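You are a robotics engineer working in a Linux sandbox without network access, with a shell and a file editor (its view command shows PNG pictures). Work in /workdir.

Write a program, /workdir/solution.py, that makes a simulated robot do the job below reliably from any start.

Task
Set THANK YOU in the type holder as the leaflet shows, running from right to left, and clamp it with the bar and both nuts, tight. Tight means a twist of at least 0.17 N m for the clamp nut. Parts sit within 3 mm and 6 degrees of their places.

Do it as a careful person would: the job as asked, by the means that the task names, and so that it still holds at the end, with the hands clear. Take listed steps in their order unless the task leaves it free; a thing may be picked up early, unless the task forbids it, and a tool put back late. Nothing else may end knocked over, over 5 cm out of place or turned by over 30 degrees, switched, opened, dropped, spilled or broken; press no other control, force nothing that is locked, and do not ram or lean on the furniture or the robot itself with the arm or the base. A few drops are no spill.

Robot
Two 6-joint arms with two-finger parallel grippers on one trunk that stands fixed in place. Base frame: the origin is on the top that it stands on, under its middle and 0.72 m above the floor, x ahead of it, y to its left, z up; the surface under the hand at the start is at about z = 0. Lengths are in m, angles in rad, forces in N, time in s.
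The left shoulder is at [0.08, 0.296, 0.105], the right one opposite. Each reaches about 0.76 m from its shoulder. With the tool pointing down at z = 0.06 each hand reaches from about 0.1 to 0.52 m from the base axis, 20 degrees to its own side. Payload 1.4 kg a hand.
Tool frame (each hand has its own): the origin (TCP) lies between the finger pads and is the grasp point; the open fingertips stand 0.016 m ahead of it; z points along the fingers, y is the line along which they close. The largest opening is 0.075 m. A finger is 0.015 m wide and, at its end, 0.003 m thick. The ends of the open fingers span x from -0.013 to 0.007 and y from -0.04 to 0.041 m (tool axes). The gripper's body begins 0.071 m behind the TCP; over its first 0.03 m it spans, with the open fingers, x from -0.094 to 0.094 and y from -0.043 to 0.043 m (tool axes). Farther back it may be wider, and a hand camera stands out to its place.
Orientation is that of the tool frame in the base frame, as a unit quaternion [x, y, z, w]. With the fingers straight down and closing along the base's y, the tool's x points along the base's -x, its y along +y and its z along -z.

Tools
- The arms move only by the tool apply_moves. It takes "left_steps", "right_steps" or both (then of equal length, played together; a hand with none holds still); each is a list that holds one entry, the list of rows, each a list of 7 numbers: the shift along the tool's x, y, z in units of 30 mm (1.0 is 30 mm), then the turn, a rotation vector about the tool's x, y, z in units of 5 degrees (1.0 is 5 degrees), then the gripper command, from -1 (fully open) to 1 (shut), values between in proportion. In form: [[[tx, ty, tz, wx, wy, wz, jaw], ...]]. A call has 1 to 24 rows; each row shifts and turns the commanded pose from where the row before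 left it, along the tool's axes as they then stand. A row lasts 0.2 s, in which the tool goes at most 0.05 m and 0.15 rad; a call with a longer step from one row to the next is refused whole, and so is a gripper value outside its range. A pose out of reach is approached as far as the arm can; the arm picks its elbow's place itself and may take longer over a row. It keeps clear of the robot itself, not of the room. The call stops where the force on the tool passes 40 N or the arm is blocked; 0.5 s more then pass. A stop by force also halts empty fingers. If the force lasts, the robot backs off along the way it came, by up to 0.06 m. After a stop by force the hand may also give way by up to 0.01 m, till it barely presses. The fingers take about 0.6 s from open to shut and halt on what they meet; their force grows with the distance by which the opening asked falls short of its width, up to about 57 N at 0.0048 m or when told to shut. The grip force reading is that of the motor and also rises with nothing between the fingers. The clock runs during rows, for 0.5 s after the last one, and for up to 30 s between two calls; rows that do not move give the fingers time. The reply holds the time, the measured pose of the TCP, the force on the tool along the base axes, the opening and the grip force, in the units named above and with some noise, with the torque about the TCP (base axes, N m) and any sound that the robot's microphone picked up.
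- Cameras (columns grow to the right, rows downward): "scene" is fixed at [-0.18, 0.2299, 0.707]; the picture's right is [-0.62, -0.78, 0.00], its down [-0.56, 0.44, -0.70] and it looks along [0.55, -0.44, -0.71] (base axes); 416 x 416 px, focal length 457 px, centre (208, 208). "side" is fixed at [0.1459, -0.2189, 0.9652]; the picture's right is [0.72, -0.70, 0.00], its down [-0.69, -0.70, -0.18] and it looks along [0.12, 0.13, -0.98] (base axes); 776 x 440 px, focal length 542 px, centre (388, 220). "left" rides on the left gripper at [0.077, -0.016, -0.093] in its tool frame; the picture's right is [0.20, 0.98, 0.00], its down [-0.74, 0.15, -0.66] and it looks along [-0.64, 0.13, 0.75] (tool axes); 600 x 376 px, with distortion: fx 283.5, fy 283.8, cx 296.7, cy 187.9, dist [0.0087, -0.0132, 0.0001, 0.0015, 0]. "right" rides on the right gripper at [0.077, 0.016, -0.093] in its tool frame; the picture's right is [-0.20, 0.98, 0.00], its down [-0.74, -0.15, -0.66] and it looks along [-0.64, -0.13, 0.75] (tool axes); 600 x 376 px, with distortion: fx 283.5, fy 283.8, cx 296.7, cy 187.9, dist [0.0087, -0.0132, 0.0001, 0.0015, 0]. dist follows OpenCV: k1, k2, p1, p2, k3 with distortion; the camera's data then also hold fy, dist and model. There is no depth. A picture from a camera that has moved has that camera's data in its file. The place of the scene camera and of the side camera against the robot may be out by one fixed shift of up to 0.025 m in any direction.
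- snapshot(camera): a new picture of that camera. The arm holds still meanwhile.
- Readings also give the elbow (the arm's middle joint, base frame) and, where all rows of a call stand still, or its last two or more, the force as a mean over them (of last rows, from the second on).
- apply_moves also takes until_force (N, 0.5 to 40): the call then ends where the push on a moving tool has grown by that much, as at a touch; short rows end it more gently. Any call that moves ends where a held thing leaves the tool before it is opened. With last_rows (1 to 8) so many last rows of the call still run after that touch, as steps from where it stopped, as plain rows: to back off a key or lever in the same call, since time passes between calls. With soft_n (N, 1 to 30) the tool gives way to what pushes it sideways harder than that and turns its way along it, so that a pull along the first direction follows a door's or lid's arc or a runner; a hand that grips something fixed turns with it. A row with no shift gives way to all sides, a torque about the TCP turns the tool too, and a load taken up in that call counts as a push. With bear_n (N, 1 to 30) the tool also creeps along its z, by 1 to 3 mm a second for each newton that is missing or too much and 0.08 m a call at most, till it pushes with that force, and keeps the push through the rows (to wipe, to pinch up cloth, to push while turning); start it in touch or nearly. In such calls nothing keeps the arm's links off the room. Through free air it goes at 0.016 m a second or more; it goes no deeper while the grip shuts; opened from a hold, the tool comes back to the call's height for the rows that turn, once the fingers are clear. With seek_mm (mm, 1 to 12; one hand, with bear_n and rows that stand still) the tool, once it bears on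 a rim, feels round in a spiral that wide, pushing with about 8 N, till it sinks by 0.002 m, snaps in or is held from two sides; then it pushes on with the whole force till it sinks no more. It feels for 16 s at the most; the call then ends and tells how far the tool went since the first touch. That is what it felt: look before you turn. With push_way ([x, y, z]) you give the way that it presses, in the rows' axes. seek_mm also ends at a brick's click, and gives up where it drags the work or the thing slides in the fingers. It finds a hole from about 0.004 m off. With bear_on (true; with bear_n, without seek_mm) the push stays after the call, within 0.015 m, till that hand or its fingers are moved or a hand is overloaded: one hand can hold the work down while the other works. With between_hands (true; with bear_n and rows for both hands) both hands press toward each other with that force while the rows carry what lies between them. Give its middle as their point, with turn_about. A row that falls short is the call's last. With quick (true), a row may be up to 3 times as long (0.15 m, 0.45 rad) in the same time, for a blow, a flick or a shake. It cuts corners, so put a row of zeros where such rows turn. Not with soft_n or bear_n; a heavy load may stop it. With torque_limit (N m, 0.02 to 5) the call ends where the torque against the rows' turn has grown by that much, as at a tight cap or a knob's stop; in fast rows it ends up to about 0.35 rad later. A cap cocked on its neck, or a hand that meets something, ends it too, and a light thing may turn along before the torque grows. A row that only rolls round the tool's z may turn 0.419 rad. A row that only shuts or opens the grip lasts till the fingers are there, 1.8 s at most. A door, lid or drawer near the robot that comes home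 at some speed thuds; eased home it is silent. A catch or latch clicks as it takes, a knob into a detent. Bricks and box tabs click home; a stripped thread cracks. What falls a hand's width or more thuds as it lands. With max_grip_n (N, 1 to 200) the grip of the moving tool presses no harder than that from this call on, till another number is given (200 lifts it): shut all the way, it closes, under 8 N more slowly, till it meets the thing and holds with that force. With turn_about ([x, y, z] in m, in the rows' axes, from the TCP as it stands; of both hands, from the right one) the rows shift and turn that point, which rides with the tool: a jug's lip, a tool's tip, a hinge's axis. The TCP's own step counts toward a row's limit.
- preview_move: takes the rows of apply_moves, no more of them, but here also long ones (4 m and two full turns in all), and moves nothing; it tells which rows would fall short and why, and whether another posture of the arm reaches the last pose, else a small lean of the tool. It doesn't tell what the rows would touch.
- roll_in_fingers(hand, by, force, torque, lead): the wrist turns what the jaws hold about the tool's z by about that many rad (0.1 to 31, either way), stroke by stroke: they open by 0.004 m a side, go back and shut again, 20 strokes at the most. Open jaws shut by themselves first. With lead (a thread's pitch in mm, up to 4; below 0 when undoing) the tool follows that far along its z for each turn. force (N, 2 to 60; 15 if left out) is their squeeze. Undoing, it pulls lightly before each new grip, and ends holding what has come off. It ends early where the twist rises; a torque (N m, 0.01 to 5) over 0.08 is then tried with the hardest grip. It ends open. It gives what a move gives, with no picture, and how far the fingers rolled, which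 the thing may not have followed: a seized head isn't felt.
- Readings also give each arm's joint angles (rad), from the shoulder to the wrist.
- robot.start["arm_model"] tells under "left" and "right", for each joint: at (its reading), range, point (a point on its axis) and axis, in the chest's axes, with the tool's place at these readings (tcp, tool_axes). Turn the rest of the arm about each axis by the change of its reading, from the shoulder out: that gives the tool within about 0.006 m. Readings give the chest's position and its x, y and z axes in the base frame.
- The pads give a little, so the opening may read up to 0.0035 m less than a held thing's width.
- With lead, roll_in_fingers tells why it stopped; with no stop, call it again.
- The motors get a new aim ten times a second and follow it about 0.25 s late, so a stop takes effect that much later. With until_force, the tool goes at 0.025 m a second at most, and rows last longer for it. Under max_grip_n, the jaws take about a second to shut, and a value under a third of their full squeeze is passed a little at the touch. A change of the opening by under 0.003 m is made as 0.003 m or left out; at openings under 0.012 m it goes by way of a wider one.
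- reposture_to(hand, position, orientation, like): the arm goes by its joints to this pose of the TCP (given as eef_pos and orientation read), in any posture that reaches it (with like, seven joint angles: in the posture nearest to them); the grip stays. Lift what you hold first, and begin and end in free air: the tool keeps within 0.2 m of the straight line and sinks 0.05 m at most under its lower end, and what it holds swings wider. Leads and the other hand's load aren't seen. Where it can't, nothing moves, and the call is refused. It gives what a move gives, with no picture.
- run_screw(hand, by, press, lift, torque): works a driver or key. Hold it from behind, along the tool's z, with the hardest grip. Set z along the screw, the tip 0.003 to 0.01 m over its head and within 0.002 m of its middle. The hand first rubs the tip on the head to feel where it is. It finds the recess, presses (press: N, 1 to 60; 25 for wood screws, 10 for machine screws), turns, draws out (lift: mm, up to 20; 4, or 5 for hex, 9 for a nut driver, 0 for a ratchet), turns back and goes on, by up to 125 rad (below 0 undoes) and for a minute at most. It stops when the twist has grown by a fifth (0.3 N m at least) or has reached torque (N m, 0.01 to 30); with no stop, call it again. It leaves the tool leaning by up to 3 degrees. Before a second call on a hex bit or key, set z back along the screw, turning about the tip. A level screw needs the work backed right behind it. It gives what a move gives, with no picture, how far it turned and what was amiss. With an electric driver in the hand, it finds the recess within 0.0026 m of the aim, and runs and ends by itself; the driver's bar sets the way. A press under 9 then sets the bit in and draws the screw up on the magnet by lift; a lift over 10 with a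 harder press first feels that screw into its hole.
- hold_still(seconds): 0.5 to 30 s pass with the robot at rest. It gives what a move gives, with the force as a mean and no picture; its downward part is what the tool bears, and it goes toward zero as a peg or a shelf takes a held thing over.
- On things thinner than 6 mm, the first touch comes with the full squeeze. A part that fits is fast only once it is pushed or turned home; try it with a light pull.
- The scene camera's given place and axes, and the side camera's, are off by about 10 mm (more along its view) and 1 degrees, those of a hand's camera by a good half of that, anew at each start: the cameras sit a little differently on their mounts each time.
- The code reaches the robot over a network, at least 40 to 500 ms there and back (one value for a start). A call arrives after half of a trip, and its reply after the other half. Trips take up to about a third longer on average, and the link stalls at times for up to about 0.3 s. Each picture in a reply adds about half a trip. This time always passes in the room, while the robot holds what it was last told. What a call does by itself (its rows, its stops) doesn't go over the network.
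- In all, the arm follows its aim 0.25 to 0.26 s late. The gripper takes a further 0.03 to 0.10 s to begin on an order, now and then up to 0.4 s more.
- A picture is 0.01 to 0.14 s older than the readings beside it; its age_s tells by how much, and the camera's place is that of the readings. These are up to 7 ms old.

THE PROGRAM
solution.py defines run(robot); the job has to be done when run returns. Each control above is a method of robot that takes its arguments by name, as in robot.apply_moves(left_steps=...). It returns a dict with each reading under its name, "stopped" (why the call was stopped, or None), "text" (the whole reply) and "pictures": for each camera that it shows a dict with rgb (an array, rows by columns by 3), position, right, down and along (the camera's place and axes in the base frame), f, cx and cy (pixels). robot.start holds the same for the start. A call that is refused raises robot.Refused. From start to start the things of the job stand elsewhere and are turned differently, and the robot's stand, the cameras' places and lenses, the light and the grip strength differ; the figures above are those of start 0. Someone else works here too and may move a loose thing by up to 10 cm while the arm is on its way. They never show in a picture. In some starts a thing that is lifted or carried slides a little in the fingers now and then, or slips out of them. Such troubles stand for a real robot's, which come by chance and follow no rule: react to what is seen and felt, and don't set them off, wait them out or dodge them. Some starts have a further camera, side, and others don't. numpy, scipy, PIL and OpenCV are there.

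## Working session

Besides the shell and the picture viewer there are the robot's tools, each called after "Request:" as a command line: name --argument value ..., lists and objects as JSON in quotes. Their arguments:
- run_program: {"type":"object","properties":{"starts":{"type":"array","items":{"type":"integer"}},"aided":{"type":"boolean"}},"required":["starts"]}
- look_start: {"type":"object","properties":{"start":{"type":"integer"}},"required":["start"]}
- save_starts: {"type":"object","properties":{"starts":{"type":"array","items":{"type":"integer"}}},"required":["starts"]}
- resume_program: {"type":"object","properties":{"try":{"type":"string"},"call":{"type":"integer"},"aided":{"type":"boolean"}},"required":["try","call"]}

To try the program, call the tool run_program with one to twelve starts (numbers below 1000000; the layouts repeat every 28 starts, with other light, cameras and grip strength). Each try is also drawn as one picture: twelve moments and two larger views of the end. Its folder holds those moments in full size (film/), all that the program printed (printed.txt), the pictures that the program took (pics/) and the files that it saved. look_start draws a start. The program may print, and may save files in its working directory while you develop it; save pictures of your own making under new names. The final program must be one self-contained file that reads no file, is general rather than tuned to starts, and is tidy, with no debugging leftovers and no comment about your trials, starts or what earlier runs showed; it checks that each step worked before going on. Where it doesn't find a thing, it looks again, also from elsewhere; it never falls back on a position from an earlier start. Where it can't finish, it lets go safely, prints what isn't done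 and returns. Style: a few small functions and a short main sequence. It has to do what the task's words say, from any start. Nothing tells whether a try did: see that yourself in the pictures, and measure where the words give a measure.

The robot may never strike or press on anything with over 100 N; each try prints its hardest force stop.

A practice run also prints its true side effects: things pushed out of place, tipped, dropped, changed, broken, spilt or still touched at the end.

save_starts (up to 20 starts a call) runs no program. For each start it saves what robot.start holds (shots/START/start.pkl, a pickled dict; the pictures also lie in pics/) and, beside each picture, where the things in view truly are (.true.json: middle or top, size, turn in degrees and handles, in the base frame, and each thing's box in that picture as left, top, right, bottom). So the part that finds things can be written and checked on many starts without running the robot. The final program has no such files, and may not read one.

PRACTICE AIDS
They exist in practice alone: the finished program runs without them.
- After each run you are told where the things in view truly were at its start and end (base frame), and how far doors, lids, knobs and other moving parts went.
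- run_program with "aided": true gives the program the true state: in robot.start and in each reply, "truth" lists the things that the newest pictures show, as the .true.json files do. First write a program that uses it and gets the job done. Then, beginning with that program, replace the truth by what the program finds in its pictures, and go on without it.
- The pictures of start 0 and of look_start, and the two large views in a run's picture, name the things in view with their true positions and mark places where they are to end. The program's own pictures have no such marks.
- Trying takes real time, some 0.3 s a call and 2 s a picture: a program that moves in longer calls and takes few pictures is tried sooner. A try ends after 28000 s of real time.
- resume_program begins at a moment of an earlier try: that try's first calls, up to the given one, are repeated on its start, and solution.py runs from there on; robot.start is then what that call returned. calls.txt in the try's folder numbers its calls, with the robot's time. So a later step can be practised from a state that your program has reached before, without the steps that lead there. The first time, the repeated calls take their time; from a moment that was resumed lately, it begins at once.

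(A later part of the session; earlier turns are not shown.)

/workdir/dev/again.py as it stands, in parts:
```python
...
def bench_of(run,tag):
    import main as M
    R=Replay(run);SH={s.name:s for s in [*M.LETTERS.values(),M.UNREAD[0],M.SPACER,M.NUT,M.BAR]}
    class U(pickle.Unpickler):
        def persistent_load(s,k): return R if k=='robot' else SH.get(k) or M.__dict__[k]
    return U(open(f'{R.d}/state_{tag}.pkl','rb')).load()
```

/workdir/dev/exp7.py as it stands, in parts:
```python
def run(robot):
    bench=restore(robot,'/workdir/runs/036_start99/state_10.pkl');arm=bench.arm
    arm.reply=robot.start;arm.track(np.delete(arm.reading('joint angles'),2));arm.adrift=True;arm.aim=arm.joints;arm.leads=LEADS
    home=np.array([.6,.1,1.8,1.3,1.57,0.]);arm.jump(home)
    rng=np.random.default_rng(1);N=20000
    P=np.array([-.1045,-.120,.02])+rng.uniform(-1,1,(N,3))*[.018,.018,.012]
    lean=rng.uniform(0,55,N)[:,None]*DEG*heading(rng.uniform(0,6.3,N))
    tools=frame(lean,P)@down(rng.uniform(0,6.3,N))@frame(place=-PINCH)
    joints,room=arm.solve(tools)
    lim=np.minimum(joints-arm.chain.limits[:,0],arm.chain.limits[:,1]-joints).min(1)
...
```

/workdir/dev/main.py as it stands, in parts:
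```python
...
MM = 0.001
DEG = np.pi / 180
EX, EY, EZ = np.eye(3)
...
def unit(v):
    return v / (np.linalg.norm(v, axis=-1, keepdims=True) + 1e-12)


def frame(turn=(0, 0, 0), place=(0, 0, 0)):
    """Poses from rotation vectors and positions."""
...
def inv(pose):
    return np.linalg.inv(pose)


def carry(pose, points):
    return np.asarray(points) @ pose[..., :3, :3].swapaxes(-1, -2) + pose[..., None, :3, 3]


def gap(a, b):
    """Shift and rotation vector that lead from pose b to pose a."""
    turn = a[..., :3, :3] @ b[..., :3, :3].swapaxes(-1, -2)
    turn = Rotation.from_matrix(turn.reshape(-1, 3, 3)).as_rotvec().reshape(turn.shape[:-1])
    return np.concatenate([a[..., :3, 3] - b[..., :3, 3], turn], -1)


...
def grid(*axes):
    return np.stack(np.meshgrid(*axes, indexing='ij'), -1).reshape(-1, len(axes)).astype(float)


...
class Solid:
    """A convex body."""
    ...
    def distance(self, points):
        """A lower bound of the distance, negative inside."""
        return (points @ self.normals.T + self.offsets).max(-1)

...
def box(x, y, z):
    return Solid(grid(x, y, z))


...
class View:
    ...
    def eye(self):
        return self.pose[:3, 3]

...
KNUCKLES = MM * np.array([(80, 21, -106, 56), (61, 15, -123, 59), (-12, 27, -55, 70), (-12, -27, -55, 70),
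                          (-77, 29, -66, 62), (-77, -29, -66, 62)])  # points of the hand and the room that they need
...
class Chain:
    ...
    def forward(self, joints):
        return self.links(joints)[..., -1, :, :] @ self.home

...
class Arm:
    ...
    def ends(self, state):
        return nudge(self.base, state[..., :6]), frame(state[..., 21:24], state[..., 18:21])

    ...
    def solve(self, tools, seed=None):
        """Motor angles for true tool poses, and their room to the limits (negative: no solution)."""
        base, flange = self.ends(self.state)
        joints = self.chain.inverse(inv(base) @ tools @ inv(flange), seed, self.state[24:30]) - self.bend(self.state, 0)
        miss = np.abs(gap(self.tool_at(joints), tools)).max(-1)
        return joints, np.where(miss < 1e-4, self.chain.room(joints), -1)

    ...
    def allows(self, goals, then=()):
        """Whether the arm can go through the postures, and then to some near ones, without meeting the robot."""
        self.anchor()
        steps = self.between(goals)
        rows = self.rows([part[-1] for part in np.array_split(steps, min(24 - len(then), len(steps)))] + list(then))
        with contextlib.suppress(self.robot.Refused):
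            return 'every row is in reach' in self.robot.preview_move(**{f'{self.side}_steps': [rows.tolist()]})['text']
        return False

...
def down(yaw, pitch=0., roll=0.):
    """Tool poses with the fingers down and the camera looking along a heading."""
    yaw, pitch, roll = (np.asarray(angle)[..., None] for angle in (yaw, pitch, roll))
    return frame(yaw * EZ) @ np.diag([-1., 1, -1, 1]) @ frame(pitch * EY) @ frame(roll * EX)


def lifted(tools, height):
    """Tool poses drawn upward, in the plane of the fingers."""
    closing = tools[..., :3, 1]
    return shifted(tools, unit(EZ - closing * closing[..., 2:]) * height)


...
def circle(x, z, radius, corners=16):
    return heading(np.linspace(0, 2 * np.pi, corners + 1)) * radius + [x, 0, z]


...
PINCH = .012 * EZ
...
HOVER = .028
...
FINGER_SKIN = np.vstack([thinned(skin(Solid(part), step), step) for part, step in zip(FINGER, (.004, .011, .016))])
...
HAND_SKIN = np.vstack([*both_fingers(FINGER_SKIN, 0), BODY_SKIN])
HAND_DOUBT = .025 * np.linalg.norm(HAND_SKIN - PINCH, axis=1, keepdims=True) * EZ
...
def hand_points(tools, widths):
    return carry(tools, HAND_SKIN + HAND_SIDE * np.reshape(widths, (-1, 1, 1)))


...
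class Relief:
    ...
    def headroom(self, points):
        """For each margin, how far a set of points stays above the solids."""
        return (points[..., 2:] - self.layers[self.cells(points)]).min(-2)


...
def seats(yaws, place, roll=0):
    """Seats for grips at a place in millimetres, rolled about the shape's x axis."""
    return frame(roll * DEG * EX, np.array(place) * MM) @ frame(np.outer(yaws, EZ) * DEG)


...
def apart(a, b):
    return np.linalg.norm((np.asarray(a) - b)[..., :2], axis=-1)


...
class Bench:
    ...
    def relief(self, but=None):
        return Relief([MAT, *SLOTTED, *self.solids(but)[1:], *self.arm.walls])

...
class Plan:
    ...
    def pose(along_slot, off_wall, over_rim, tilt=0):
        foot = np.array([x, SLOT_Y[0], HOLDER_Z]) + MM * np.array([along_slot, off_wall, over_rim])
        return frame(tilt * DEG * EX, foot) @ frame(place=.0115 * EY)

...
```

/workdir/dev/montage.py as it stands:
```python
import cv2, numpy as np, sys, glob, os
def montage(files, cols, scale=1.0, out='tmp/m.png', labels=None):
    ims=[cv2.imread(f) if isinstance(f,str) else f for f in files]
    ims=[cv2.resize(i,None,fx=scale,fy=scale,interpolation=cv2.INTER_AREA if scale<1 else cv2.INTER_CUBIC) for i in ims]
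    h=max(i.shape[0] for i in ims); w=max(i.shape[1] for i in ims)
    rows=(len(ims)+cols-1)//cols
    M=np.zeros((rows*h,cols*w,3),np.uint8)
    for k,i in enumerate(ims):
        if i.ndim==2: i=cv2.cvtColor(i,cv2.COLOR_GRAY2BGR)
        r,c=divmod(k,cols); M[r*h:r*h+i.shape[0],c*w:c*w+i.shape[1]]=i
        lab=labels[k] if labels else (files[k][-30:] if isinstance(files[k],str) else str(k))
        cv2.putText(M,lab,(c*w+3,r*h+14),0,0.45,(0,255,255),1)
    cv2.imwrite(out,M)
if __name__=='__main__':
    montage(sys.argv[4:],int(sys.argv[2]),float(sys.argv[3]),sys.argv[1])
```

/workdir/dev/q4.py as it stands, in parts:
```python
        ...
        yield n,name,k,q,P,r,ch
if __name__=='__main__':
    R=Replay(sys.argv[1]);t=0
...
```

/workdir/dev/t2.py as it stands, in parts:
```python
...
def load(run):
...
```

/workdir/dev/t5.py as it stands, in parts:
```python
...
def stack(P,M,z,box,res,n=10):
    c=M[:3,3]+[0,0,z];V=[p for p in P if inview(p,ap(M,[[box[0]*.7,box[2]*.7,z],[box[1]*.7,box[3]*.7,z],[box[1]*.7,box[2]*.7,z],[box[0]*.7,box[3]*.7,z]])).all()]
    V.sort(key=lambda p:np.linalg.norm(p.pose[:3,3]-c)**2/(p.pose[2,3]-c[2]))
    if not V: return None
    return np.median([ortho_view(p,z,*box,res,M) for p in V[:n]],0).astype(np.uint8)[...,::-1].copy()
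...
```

Request:
run_program --starts '[99]'

```text
start 99: the program ran to its end; ended at 442 s after 1340 calls; force stops 0; side effects: none; picture: runs/037_start99/film.png
truly, at the start (base frame, m): type holder middle [0.276, -0.219, 0.025], turned -45.0 degrees; blank spacer middle [0.114, -0.233, 0.01], turned 69.0 degrees; letter t type middle [0.5, -0.399, 0.007], turned -140.0 degrees; letter h type middle [0.168, -0.087, 0.02], turned -45.0 degrees; letter a type middle [0.345, -0.383, 0.02], turned -53.0 degrees; letter n type middle [0.456, -0.316, 0.02], turned -168.0 degrees; letter k type middle [0.133, -0.051, 0.02], turned -45.0 degrees; blank spacer middle [0.226, 0.115, 0.01], turned -157.0 degrees; letter y type middle [0.403, -0.425, 0.02], turned 40.0 degrees; letter o type middle [0.126, -0.129, 0.02], turned -45.0 degrees; letter u type middle [0.231, -0.046, 0.02], turned -165.0 degrees; blank spacer middle [0.562, -0.283, 0.018], turned 54.0 degrees; clamp bar middle [0.349, -0.136, 0.024], turned -56.0 degrees; clamp nut middle [0.244, 0.006, 0.012], turned -45.0 degrees; clamp nut middle [0.483, -0.248, 0.012], turned -123.0 degrees; foil type project board middle [0.308, -0.187, 0.009], turned -45.0 degrees
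truly, at the end (base frame, m): type holder middle [0.276, -0.219, 0.025], turned -45.0 degrees; blank spacer middle [0.114, -0.233, 0.01], turned 69.0 degrees; letter t type middle [0.5, -0.399, 0.007], turned -140.0 degrees; letter h type middle [0.168, -0.087, 0.02], turned -45.0 degrees; letter a type middle [0.345, -0.383, 0.02], turned -53.0 degrees; letter n type middle [0.456, -0.316, 0.02], turned -168.0 degrees; letter k type middle [0.133, -0.051, 0.02], turned -45.0 degrees; blank spacer middle [0.226, 0.115, 0.01], turned -157.0 degrees; letter y type middle [0.403, -0.425, 0.02], turned 40.0 degrees; letter o type middle [0.126, -0.129, 0.02], turned -45.0 degrees; letter u type middle [0.231, -0.046, 0.02], turned -165.0 degrees; blank spacer middle [0.562, -0.283, 0.018], turned 54.0 degrees; clamp bar middle [0.349, -0.136, 0.024], turned -56.0 degrees; clamp nut middle [0.244, 0.006, 0.012], turned -45.0 degrees; clamp nut middle [0.483, -0.248, 0.012], turned -123.0 degrees; foil type project board middle [0.308, -0.187, 0.009], turned -45.0 degrees
real 372 cpu 5 | [1340] DONE 1300
```

```bash
cd /workdir/dev; cat ../runs/037_start99/out.txt | cut -c1-120; cat > b3.py <<'E'
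from again import *
from main import *
np.set_printoptions(suppress=True,linewidth=200,precision=2)
res=pickle.load(open('../runs/037_start99/prev.pkl','rb'))
arm=bench_of('036_start99',10).arm
Q=np.array([r[0] for r in res]);T=np.array([r[1] for r in res]);ok=np.array(['every row' in r[2] for r in res]);W=np.array([r[3:] for r in res])
room=arm.chain.room(Q)
if __name__=='__main__':
    import collections
    print(collections.Counter(re.sub(r'[-\d.]+','#',r[2])[:95] for r in res).most_common(8))
    for w in (0,1):
        for o in (0,1):
            m=(np.arange(1300)//650==w)&(np.arange(1300)%2==o);print(W[m][0],ok[m].mean())
    for a in np.arange(-.05,.3,.03):
        m=(room>a)&(room<=a+.03);print(round(a,2),m.sum(),ok[m].mean().round(2) if m.any() else '')
    print(arm.chain.limits.T,arm.chain.points)
E
python3 b3.py
```

```text
[1] 1300
[1307] cut [ 0.74 -0.48  2.25  1.48  1.63  0.26] 0.055889999999999995
[1308]  adrift False
[1311] cut [ 0.52 -0.45  2.29  1.43  1.63  0.28] 0.10789000000000004
[1312]  adrift False
[1314] cut [ 0.39 -0.5   2.41  1.44  1.52  1.03] -0.08467472261476927
[1315]  adrift False
[1318] cut [ 0.39 -0.37  2.32  1.45  1.53  0.59] 0.0765858035141824
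[1319]  adrift False
[1321] cut [ 0.47 -0.39  2.22  1.44  1.49 -0.08] 0.0249235609994293
[1322]  adrift False
[1325] cut [ 0.5  -0.38  2.3   1.45  1.49  0.43] 0.08389000000000002
[1326]  adrift False
[1328] cut [ 0.38 -0.37  2.38  1.45  1.46  0.74] -0.06761642069507315
[1329]  adrift False
[1332] cut [ 0.24 -0.53  2.34  1.45  1.36  0.23] 0.04802701971763468
[1333]  adrift False
[1335] cut [ 0.3  -0.5   2.33  1.45  1.4   0.28] 0.07659534533459328
[1336]  adrift False
[1339] cut [ 0.72 -0.43  2.31  1.42  1.57  0.37] 0.11688999999999994
[1340]  adrift False
[1340] DONE 1300
[("right hand would fall short: row # (row #: the arm would meet the robot's body; short by # m an", 741), ('every row is in reach', 535), ("right hand would fall short: row #, # (row #: the arm would meet the robot's body; short by # m", 11), ("right hand would fall short: row #, #, # (row #: the arm would meet the robot's body; short by ", 7), ('right hand would fall short: row #, #, # (row #: joint # at its end (# is at the shoulder); sho', 5), ('right hand would fall short: row #, #, # (row #: joint #, # at its end (# is at the shoulder); ', 1)]
[0.03 0.03] 0.3384615384615385
[0.03 0.01] 0.40923076923076923
[0.01 0.03] 0.44
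[0.01 0.01] 0.4584615384615385
-0.05 196 0.08
-0.02 146 0.25
0.01 159 0.3
0.04 162 0.46
0.07 134 0.49
0.1 121 0.54
0.13 98 0.57
0.16 86 0.52
0.19 77 0.61
0.22 59 0.53
0.25 28 0.64
0.28 23 0.96
[[-2.58 -1.54  0.03 -1.54  0.03 -2.06]
 [ 3.02  2.06  3.05  1.54  3.11  2.06]] [[ 0.06 -0.3   0.06]
 [ 0.08 -0.3   0.1 ]
 [ 0.19 -0.3   0.34]
 [ 0.45 -0.3   0.36]
 [ 0.48 -0.29  0.29]
 [ 0.44 -0.29  0.25]]
```

```bash
cd /workdir/dev; cat > b4.py <<'E'
from b3 import *
ch=arm.chain
def knuckle(joints,K=KNUCKLES):
    links = ch.links(joints)
    points = carry(inv(links[..., 1, :, :]) @ links[..., -1, :, :] @ ch.home, K[:, :3]) - ch.points[1]
    bone = unit(ch.points[2] - ch.points[1])
    return np.linalg.norm(points - np.maximum(0, points @ bone)[..., None] * bone, axis=-1) - K[:, 3]
kn=knuckle(Q).min(1)*1000
F=ch.forward(Q)
if __name__=='__main__':
    im=np.full((700,1500,3),255,np.uint8)
    for k,w in enumerate((W[:,0],W[:,1])):
      for top in (.003,.02,.05):
        plate=Solid(np.vstack([grid((.024,.096),(-.4,-.2),(0,.003)),grid((.024,.096),(-.336,-.264),(top,))]))
        for hz,S in ((0,plate),(1,box((.024,.096),(-.4,-.2),(0,top)))):
            from scipy.spatial import cKDTree
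            pts=grid(np.arange(.024,.0961,.002),np.arange(-.3,-.1999,.002),np.arange(0,.051,.001));pts=pts[S.distance(pts)<1e-4]
            d=cKDTree(pts).query(hand_points(F,w)[:,HAND_SKIN[:,2]>-.03])[0].min(1)*1000
            best=min((np.mean(((d>a)&(kn>b))!=ok),a,b) for a in np.arange(0,30,.5) for b in range(-5,15))
            print(k,top,hz,best)
            if (k,top,hz)==(0,.02,1):
                for a,b,o in zip(d,kn,ok):cv2.circle(im,(int(50+a*30),int(600-b*10)),3,(0,160,0) if o else (0,0,255),-1)
    for a in range(0,45,5):cv2.putText(im,str(a),(50+a*30,690),0,.5,(0,0,0))
    for b in range(0,60,10):cv2.putText(im,str(b),(5,600-b*10),0,.5,(0,0,0))
    cv2.imwrite('../tmp/a.png',im)
    print((F[:,:3,3]-carry(inv(arm.ends(arm.state)[0]),T[:,:3,3])).mean(0)*1000,ch.points[0]*1000)
E
OMP_NUM_THREADS=1 timeout 500 python3 b4.py
```

```text
0 0.003 0 (np.float64(0.26153846153846155), np.float64(20.5), -1)
0 0.003 1 (np.float64(0.26153846153846155), np.float64(20.5), -1)
0 0.02 0 (np.float64(0.24153846153846154), np.float64(14.0), 0)
0 0.02 1 (np.float64(0.2), np.float64(8.5), -1)
0 0.05 0 (np.float64(0.18769230769230769), np.float64(8.5), -1)
0 0.05 1 (np.float64(0.10923076923076923), np.float64(2.5), -1)
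1 0.003 0 (np.float64(0.26076923076923075), np.float64(21.0), -1)
1 0.003 1 (np.float64(0.26076923076923075), np.float64(21.0), -1)
1 0.02 0 (np.float64(0.2423076923076923), np.float64(14.5), 2)
1 0.02 1 (np.float64(0.20307692307692307), np.float64(8.0), -1)
1 0.05 0 (np.float64(0.1930769230769231), np.float64(8.5), -1)
1 0.05 1 (np.float64(0.11923076923076924), np.float64(3.5), -1)
[-1.13  2.   -0.79] [  60.  -300.1   64.1]
```

View /workdir/tmp/a.png

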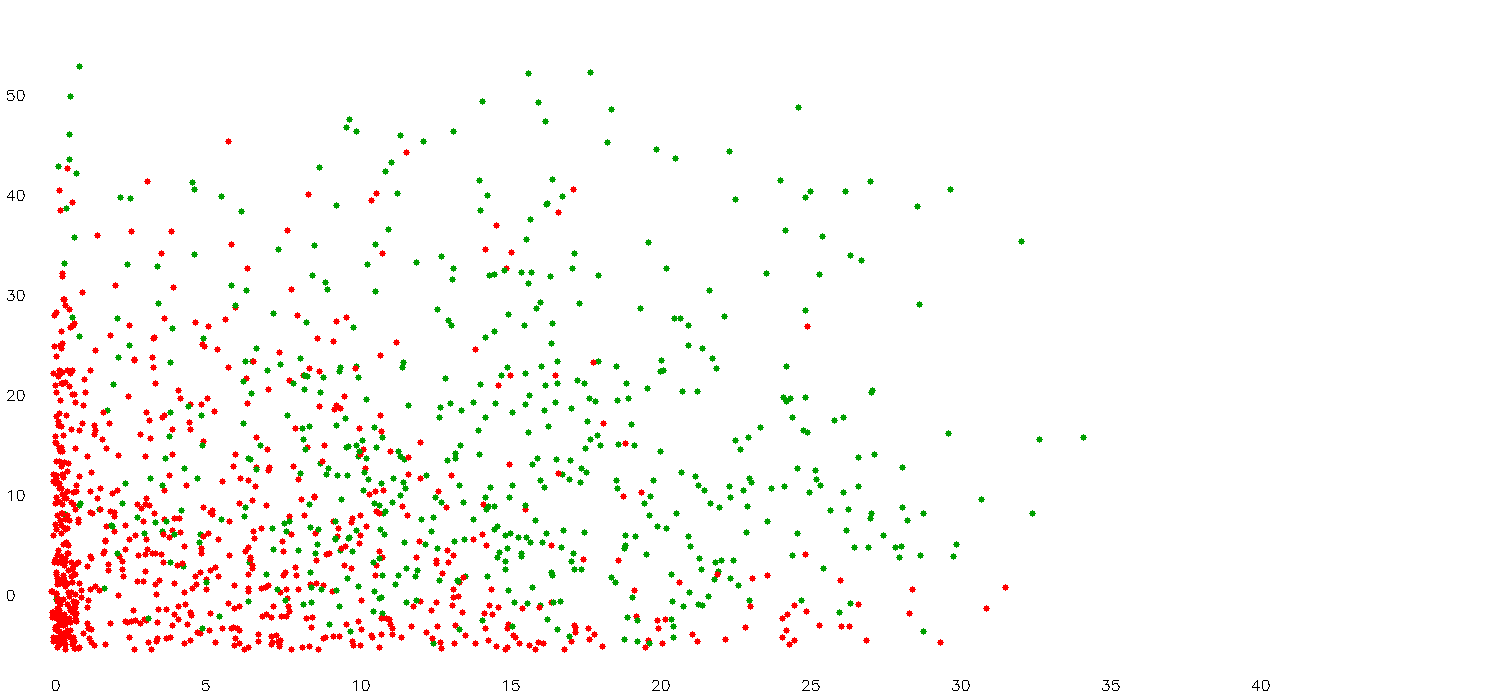

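```bash
cd /workdir/dev; cat > b5.py <<'E'
from b4 import *
from scipy.optimize import minimize
m=kn>0
P=(hand_points(F,W[:,0])[:,:2*len(FINGER_SKIN)]-[.06,-.3,0])*1000
def boxd(P,x,y,z):
    e=np.abs(P)-[x,y,z];return np.linalg.norm(np.maximum(e,0),axis=-1)+np.minimum(e.max(-1),0)
def loss(d):return np.mean(np.minimum(np.logaddexp(0,-np.where(ok[m],d,-d)),4))
def fit(name,f,x0):
    r=minimize(lambda x:loss(f(x)),x0,method='Powell',options=dict(xtol=.05,ftol=1e-3));print(name,r.x,round(r.fun,3),np.mean((f(r.x)>0)!=ok[m]).round(3),flush=True);return r.x
Pm=P[m];Fm=F[m];Wm=W[m,0]
fit('skin-box',lambda x:boxd(Pm,*x[:3]).min(1)-x[3],[36,100,50,3.])
def pts(x):
    p=np.reshape(x,(-1,3));p=np.vstack([p,p*[1,-1,1]])*MM;s=np.repeat([.5,-.5],len(p)//2)[:,None]*EY
    return (carry(Fm,p+s*Wm[:,None,None])-[.06,-.3,0])*1000
fit('pts-box',lambda x:boxd(pts(x[4:]),*x[:3]).min(1)-x[3],[36,100,50,3., 6,3,16, 6,8,-10, -28,8,-10,6,16,-30,-44,16,-30])
E
OMP_NUM_THREADS=1 timeout 500 python3 b5.py
```

```text
skin-box [35.28 89.78 72.24  3.49] 0.197 0.079
pts-box [ 38.65 101.38  59.2    3.19   1.65   0.53  15.95   8.84   0.5  -22.81 -27.02  -4.47   3.9    3.67  16.86 -23.74 -58.8   33.83 -17.72] 0.187 0.072
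```

```bash
cd /workdir/dev; cat > b6.py <<'E'
from b4 import *
def boxd(P,x,y,z):
    e=np.abs(P)-[x,y,z];return np.linalg.norm(np.maximum(e,0),axis=-1)+np.minimum(e.max(-1),0)
def plate(q,w): return boxd((hand_points(ch.forward(q),w)[:,:2*len(FINGER_SKIN)]-[.06,-.3,0])*1000,35.3,90,72).min(1)-3.5
b=bench_of('036_start99',10);part=min(b.loose,key=lambda p:apart(p.middle,(-.105,-.124,0)));rel=b.relief(part)
if __name__=='__main__':
  print(gap(part.pose,np.eye(4))/np.repeat([MM,DEG],3))
  for yaw in (90,270,0,180):
    for pitch in range(-48,49,8):
        T0=part.pose@seats([yaw],(0,0,15))[0]@down(0.,pitch*DEG)@frame(place=-PINCH);w=np.array([.02 if yaw%180 else .028])
        q,r=arm.solve(np.stack([T0,lifted(T0,HOVER)]))
        if r[0]>-.3:print(yaw,pitch,q[0],r,knuckle(q).min(1)*1000,knuckle(q).argmin(1),plate(q,w),rel.headroom(hand_points(T0[None],w)-HAND_DOUBT)[0]*1000)
E
OMP_NUM_THREADS=1 timeout 500 python3 b6.py
```

```text
[-104.62 -123.72   -0.05    1.36   -0.87  112.78]
90 -24 [ 0.54 -0.62  2.64  1.36  1.19 -2.26] [-0.2  -0.23] [-16.41 -22.88] [2 2] [-13.07  -6.2 ] [-62.36 -62.38 -62.41 -72.5 ]
90 -16 [ 0.79 -0.75  2.66  1.32  1.27 -1.99] [-0.22 -0.28] [-21.93 -28.13] [2 2] [-17.36  -8.55] [-70.32 -70.33 -70.34 -75.53]
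90 -8 [ 1.09 -0.83  2.69  1.27  1.4  -1.67] [-0.25 -0.32] [-25.28 -31.78] [2 2] [-21.64 -11.51] [-65.6  -73.27 -76.24 -76.27]
90 0 [ 1.41 -0.83  2.7   1.24  1.54 -1.35] [-0.26 -0.33] [-26.05 -33.43] [2 2] [-26.77 -14.95] [-78.17 -78.17 -78.19 -78.21]
90 8 [ 1.68 -0.74  2.71  1.21  1.67 -1.08] [-0.25 -0.34] [-24.86 -33.71] [2 2] [-27.96 -18.69] [-73.09 -81.25 -82.9  -82.96]
90 16 [ 1.87 -0.59  2.71  1.18  1.76 -0.86] [-0.22 -0.33] [-22.25 -33.1 ] [2 2] [-29.03 -20.46] [-78.32 -78.33 -85.49 -85.54]
90 24 [ 2.01 -0.42  2.69  1.15  1.83 -0.7 ] [-0.18 -0.31] [-18.3  -31.42] [2 2] [-33.66 -24.08] [-86.93 -86.95 -90.74 -90.78]
90 32 [ 2.11 -0.23  2.67  1.13  1.88 -0.57] [-0.13 -0.28] [-13.07 -28.39] [2 2] [-32.65 -27.11] [-88.32 -88.34 -88.36 -96.96]
90 40 [ 2.17 -0.03  2.64  1.12  1.91 -0.46] [-0.07 -0.24] [ -6.73 -24.02] [2 2] [-31.91 -27.06] [-97.05 -97.07 -97.1  -97.14]
90 48 [ 2.22  0.16  2.6   1.11  1.94 -0.37] [-0.09 -0.19] [ -9.46 -18.55] [0 2] [-31.46 -27.13] [ -95.03  -95.05  -95.08 -106.73]
270 -40 [ 1.79 -0.52  2.68  1.41  2.1   2.3 ] [-0.24 -0.35] [-22.41 -34.86] [3 3] [-30.03 -13.55] [-92.4  -92.42 -97.   -97.57]
270 -32 [ 1.56 -0.7   2.68  1.35  2.06  2.  ] [-0.26 -0.36] [-26.19 -36.45] [3 3] [-25.41 -11.96] [-84.49 -84.51 -91.42 -92.73]
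270 -24 [ 1.26 -0.82  2.69  1.28  1.95  1.66] [-0.28 -0.36] [-28.11 -36.4 ] [3 3] [-21.44  -9.7 ] [-77.67 -86.77 -86.81 -88.76]
270 -16 [ 0.94 -0.85  2.69  1.22  1.8   1.32] [-0.27 -0.34] [-27.47 -34.25] [3 3] [-16.31  -6.81] [-83.15 -83.17 -85.7  -85.73]
270 -8 [ 0.66 -0.8   2.68  1.17  1.65  1.05] [-0.24 -0.3 ] [-24.25 -30.25] [3 3] [-10.14  -3.56] [-67.82 -80.61 -80.62 -83.71]
270 0 [ 0.45 -0.68  2.66  1.14  1.53  0.84] [-0.19 -0.25] [-19.19 -25.16] [3 3] [-3.81 -0.21] [-65.22 -65.24 -65.27 -79.21]
270 8 [ 0.31 -0.53  2.64  1.13  1.44  0.69] [-0.13 -0.19] [-12.93 -19.49] [3 3] [1.71 1.5 ] [-66.91 -67.11 -67.12 -67.13]
270 16 [ 0.2  -0.36  2.6   1.12  1.37  0.57] [-0.06 -0.13] [ -5.89 -13.44] [3 3] [1.82 1.6 ] [-63.73 -63.75 -63.78 -63.82]
270 24 [ 0.13 -0.18  2.56  1.13  1.32  0.47] [ 0.02 -0.07] [ 1.67 -7.12] [3 3] [1.95 1.72] [-65.37 -65.38 -65.38 -65.38]
270 32 [ 0.08 -0.01  2.52  1.14  1.29  0.39] [ 0.1  -0.01] [ 9.52 -0.64] [3 3] [2.1  1.89] [-2.78 -2.78 -3.01 -3.01]
270 40 [0.04 0.16 2.47 1.16 1.26 0.32] [0.18 0.06] [17.5  5.9] [3 3] [2.31 2.12] [-19.57 -19.57 -19.8  -19.81]
270 48 [0.01 0.32 2.42 1.2  1.23 0.26] [0.25 0.12] [25.46 12.4 ] [3 3] [2.59 2.43] [-36.32 -36.32 -36.55 -36.55]
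0 -40 [-0.46 -1.15  2.8   1.54  0.84 -1.67] [-0.08 -0.19] [ -7.9  -19.05] [2 2] [-26.31 -10.34] [-106.4  -106.42 -107.65 -111.18]
0 -32 [ 0.32 -1.31  2.78  1.26  1.12 -0.78] [-0.16 -0.22] [-15.96 -22.12] [1 2] [-24.42 -12.94] [-91.58 -91.59 -91.6  -92.79]
0 24 [ 1.05 -0.04  2.43  1.15  1.59 -0.13] [-0.21 -0.15] [-21.11 -15.3 ] [0 0] [-7.79 -7.58] [-7.66 -7.66 -7.67 -7.68]
0 32 [ 1.06  0.12  2.37  1.19  1.6  -0.11] [-0.1  -0.08] [-10.3   -7.72] [0 0] [-7.95 -7.73] [-10.81 -10.81 -10.81 -10.81]
0 40 [ 1.07  0.27  2.3   1.24  1.61 -0.1 ] [-0.01 -0.01] [-0.85 -1.14] [0 0] [-8.05 -7.81] [-26.68 -26.68 -26.68 -26.68]
0 48 [ 1.08  0.42  2.24  1.29  1.61 -0.09] [0.07 0.04] [7.12 4.38] [0 0] [-8.07 -7.82] [-42.38 -42.38 -42.38 -48.35]
180 8 [-0.   -1.18  2.78  1.48  1.4   1.96] [-0.29 -0.54] [-28.9  -53.57] [5 5] [-25.94 -13.99] [-111.08 -111.1  -111.13 -120.29]
180 16 [-0.84 -1.09  2.82  1.54  1.29  1.1 ] [-0.18 -0.41] [-18.43 -40.82] [5 5] [-28.49 -15.06] [-117.28 -117.3  -117.33 -124.79]
180 24 [-1.31 -0.86  2.87  1.49  1.3   0.6 ] [-0.08 -0.34] [ -8.21 -34.  ] [5 5] [-38.07 -17.55] [-123.9  -123.92 -129.48 -129.52]
180 32 [-1.52 -0.59  2.89  1.37  1.32  0.38] [-0.02 -0.22] [ -2.46 -21.81] [3 5] [-38.52 -29.45] [-137.08 -137.1  -137.12 -137.17]
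180 40 [-1.62 -0.31  2.9   1.23  1.33  0.27] [-0.03 -0.18] [ -2.57 -17.84] [3 3] [-38.8  -38.67] [-152.92 -152.94 -152.96 -153.01]
180 48 [-1.67 -0.02  2.88  1.1   1.34  0.2 ] [-0.07 -0.19] [ -7.46 -19.  ] [1 3] [-38.76 -38.45] [-168.51 -168.53 -168.55 -168.84]
```

```bash
cd /workdir/dev; cat > b7.py <<'E'
from b6 import *
G=grid(range(0,360,10),range(-40,41,8),range(-40,41,10))
for y0 in (2.5,0,-2):
  T0=part.pose@frame(place=np.array([0,y0,16])*MM)@down(*(G*DEG).T)@frame(place=-PINCH)
  s,c=np.abs(np.sin(G[:,0]*DEG)),np.abs(np.cos(G[:,0]*DEG))
  w=np.minimum(10*s+18*c,(10+11*c)/(s+1e-3))*MM+.007
  q,r=arm.solve(np.stack([T0,lifted(T0,HOVER)]))
  kk=knuckle(q).min(-1)*1000;pl=np.array([plate(a,w) for a in q]);hr=rel.headroom(hand_points(T0,w)-HAND_DOUBT)[:,0]*1000
  lim=np.minimum(q-ch.limits[:,0],ch.limits[:,1]-q).min((0,2))
  sc=np.minimum(np.minimum(kk.min(0),pl.min(0)),np.minimum(hr+5,lim*100))-100*(r.min(0)<-.9)
  for i in np.argsort(-sc)[:12]:print(y0,G[i],round(w[i]*1000),q[0,i],kk[:,i],pl[:,i],round(hr[i]),round(lim[i],2))
E
OMP_NUM_THREADS=1 timeout 500 python3 b7.py
```

```text
2.5 [290.  24.   0.] 22 [ 0.35 -0.12  2.5   1.14  1.37  0.35] [12.16  5.11] [2.37 2.4 ] 5 0.26
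2.5 [290.  16.  10.] 22 [ 0.57 -0.19  2.5   1.15  1.52  0.57] [8.53 6.84] [2.16 2.15] 9 0.26
2.5 [290.  24.  10.] 22 [ 0.5  -0.04  2.45  1.17  1.47  0.48] [16.99 13.71] [1.87 1.79] -1 0.24
2.5 [290.   8.  20.] 22 [ 0.79 -0.19  2.48  1.18  1.66  0.82] [ 7.42 11.34] [1.57 1.57] 7 0.23
2.5 [290.   0.  30.] 22 [ 0.99 -0.1   2.44  1.24  1.79  1.08] [ 9.36 18.73] [1.03 1.75] 6 0.18
2.5 [290.   0.  40.] 22 [1.05 0.09 2.37 1.3  1.83 1.18] [19.39 31.53] [0.77 1.73] 2 0.12
2.5 [300.  16.   0.] 25 [ 0.49 -0.26  2.53  1.12  1.43  0.34] [9.31 3.88] [0.7  0.85] 10 0.28
2.5 [300.  24.   0.] 25 [ 0.45 -0.09  2.48  1.14  1.4   0.28] [18.17 11.72] [0.63 0.78] 5 0.26
2.5 [280.  16.  10.] 19 [ 0.47 -0.22  2.52  1.15  1.49  0.65] [3.72 2.24] [0.59 1.27] 7 0.25
2.5 [280.  16.  20.] 19 [ 0.61 -0.08  2.45  1.19  1.57  0.77] [11.48 14.3 ] [0.51 1.53] 5 0.22
2.5 [290.   8.  30.] 22 [ 0.9  -0.02  2.41  1.23  1.73  0.94] [15.92 23.44] [0.76 0.5 ] 5 0.18
2.5 [290.  16.  20.] 22 [ 0.71 -0.07  2.44  1.19  1.6   0.7 ] [15.2  17.26] [0.87 0.47] 5 0.22
0 [290.  24.   0.] 22 [ 0.34 -0.11  2.5   1.14  1.38  0.34] [13.75  6.84] [4.71 4.74] 3 0.26
0 [290.  16.  10.] 22 [ 0.55 -0.19  2.5   1.15  1.52  0.56] [9.93 8.22] [4.52 4.51] 9 0.26
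0 [290.   8.  20.] 22 [ 0.78 -0.18  2.48  1.18  1.67  0.81] [ 8.54 12.32] [3.93 3.9 ] 7 0.23
0 [290.  24.  10.] 22 [ 0.49 -0.04  2.45  1.17  1.47  0.47] [18.46 15.2 ] [4.22 4.14] -1 0.24
0 [290.   0.  30.] 22 [ 0.98 -0.1   2.44  1.23  1.8   1.07] [10.13 19.31] [3.39 4.1 ] 6 0.19
0 [290.   0.  40.] 22 [1.04 0.09 2.37 1.3  1.84 1.17] [20.   31.93] [3.12 4.08] 2 0.13
0 [300.  16.   0.] 25 [ 0.48 -0.25  2.53  1.12  1.43  0.32] [10.84  5.51] [3.06 3.21] 10 0.28
0 [300.  24.   0.] 25 [ 0.44 -0.08  2.47  1.14  1.4   0.27] [18.87 13.38] [2.97 3.13] 5 0.26
0 [280.  16.  10.] 19 [ 0.46 -0.21  2.51  1.15  1.49  0.63] [5.14 3.66] [2.94 3.62] 7 0.25
0 [280.  16.  20.] 19 [ 0.6  -0.07  2.45  1.19  1.58  0.76] [12.76 15.49] [2.86 3.88] 5 0.22
0 [290.   8.  30.] 22 [ 0.88 -0.02  2.41  1.23  1.74  0.93] [16.85 24.17] [3.11 2.82] 5 0.18
0 [290.  16.  20.] 22 [ 0.69 -0.06  2.44  1.19  1.61  0.69] [16.43 18.37] [3.22 2.76] 6 0.22
-2 [290.  24.   0.] 22 [ 0.33 -0.1   2.49  1.14  1.38  0.33] [15.05  8.25] [6.59 6.62] 3 0.26
-2 [290.  16.  10.] 22 [ 0.55 -0.18  2.49  1.15  1.52  0.55] [11.09  9.37] [6.4 6.4] 9 0.26
-2 [290.   8.  20.] 22 [ 0.77 -0.18  2.48  1.18  1.67  0.8 ] [ 9.47 13.14] [5.82 5.79] 7 0.24
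-2 [290.   0.  30.] 22 [ 0.97 -0.1   2.44  1.23  1.8   1.06] [10.79 19.82] [5.28 5.98] 6 0.19
-2 [290.   0.  40.] 22 [1.03 0.09 2.37 1.3  1.85 1.16] [20.52 32.29] [5.   5.95] 2 0.13
-2 [300.  16.   0.] 25 [ 0.47 -0.25  2.52  1.11  1.44  0.32] [12.08  6.84] [4.95 5.09] 10 0.28
-2 [300.  24.   0.] 25 [ 0.43 -0.08  2.47  1.14  1.41  0.26] [18.33 14.74] [4.85 5.  ] 5 0.26
-2 [280.  16.  10.] 19 [ 0.45 -0.2   2.51  1.15  1.5   0.63] [6.32 4.84] [4.83 5.51] 7 0.26
-2 [290.   8.  30.] 22 [ 0.87 -0.02  2.41  1.23  1.74  0.92] [17.63 24.79] [5.  4.7] 5 0.19
-2 [290.  16.  20.] 22 [ 0.68 -0.06  2.43  1.19  1.61  0.68] [17.45 19.3 ] [5.1  4.64] 6 0.22
-2 [280.   8.  20.] 19 [ 0.68 -0.18  2.48  1.19  1.64  0.88] [ 6.66 11.21] [4.23 5.72] 7 0.23
-2 [280.   8.  30.] 19 [ 0.77 -0.01  2.41  1.24  1.7   0.99] [15.98 24.3 ] [4.1  5.98] 5 0.18
```

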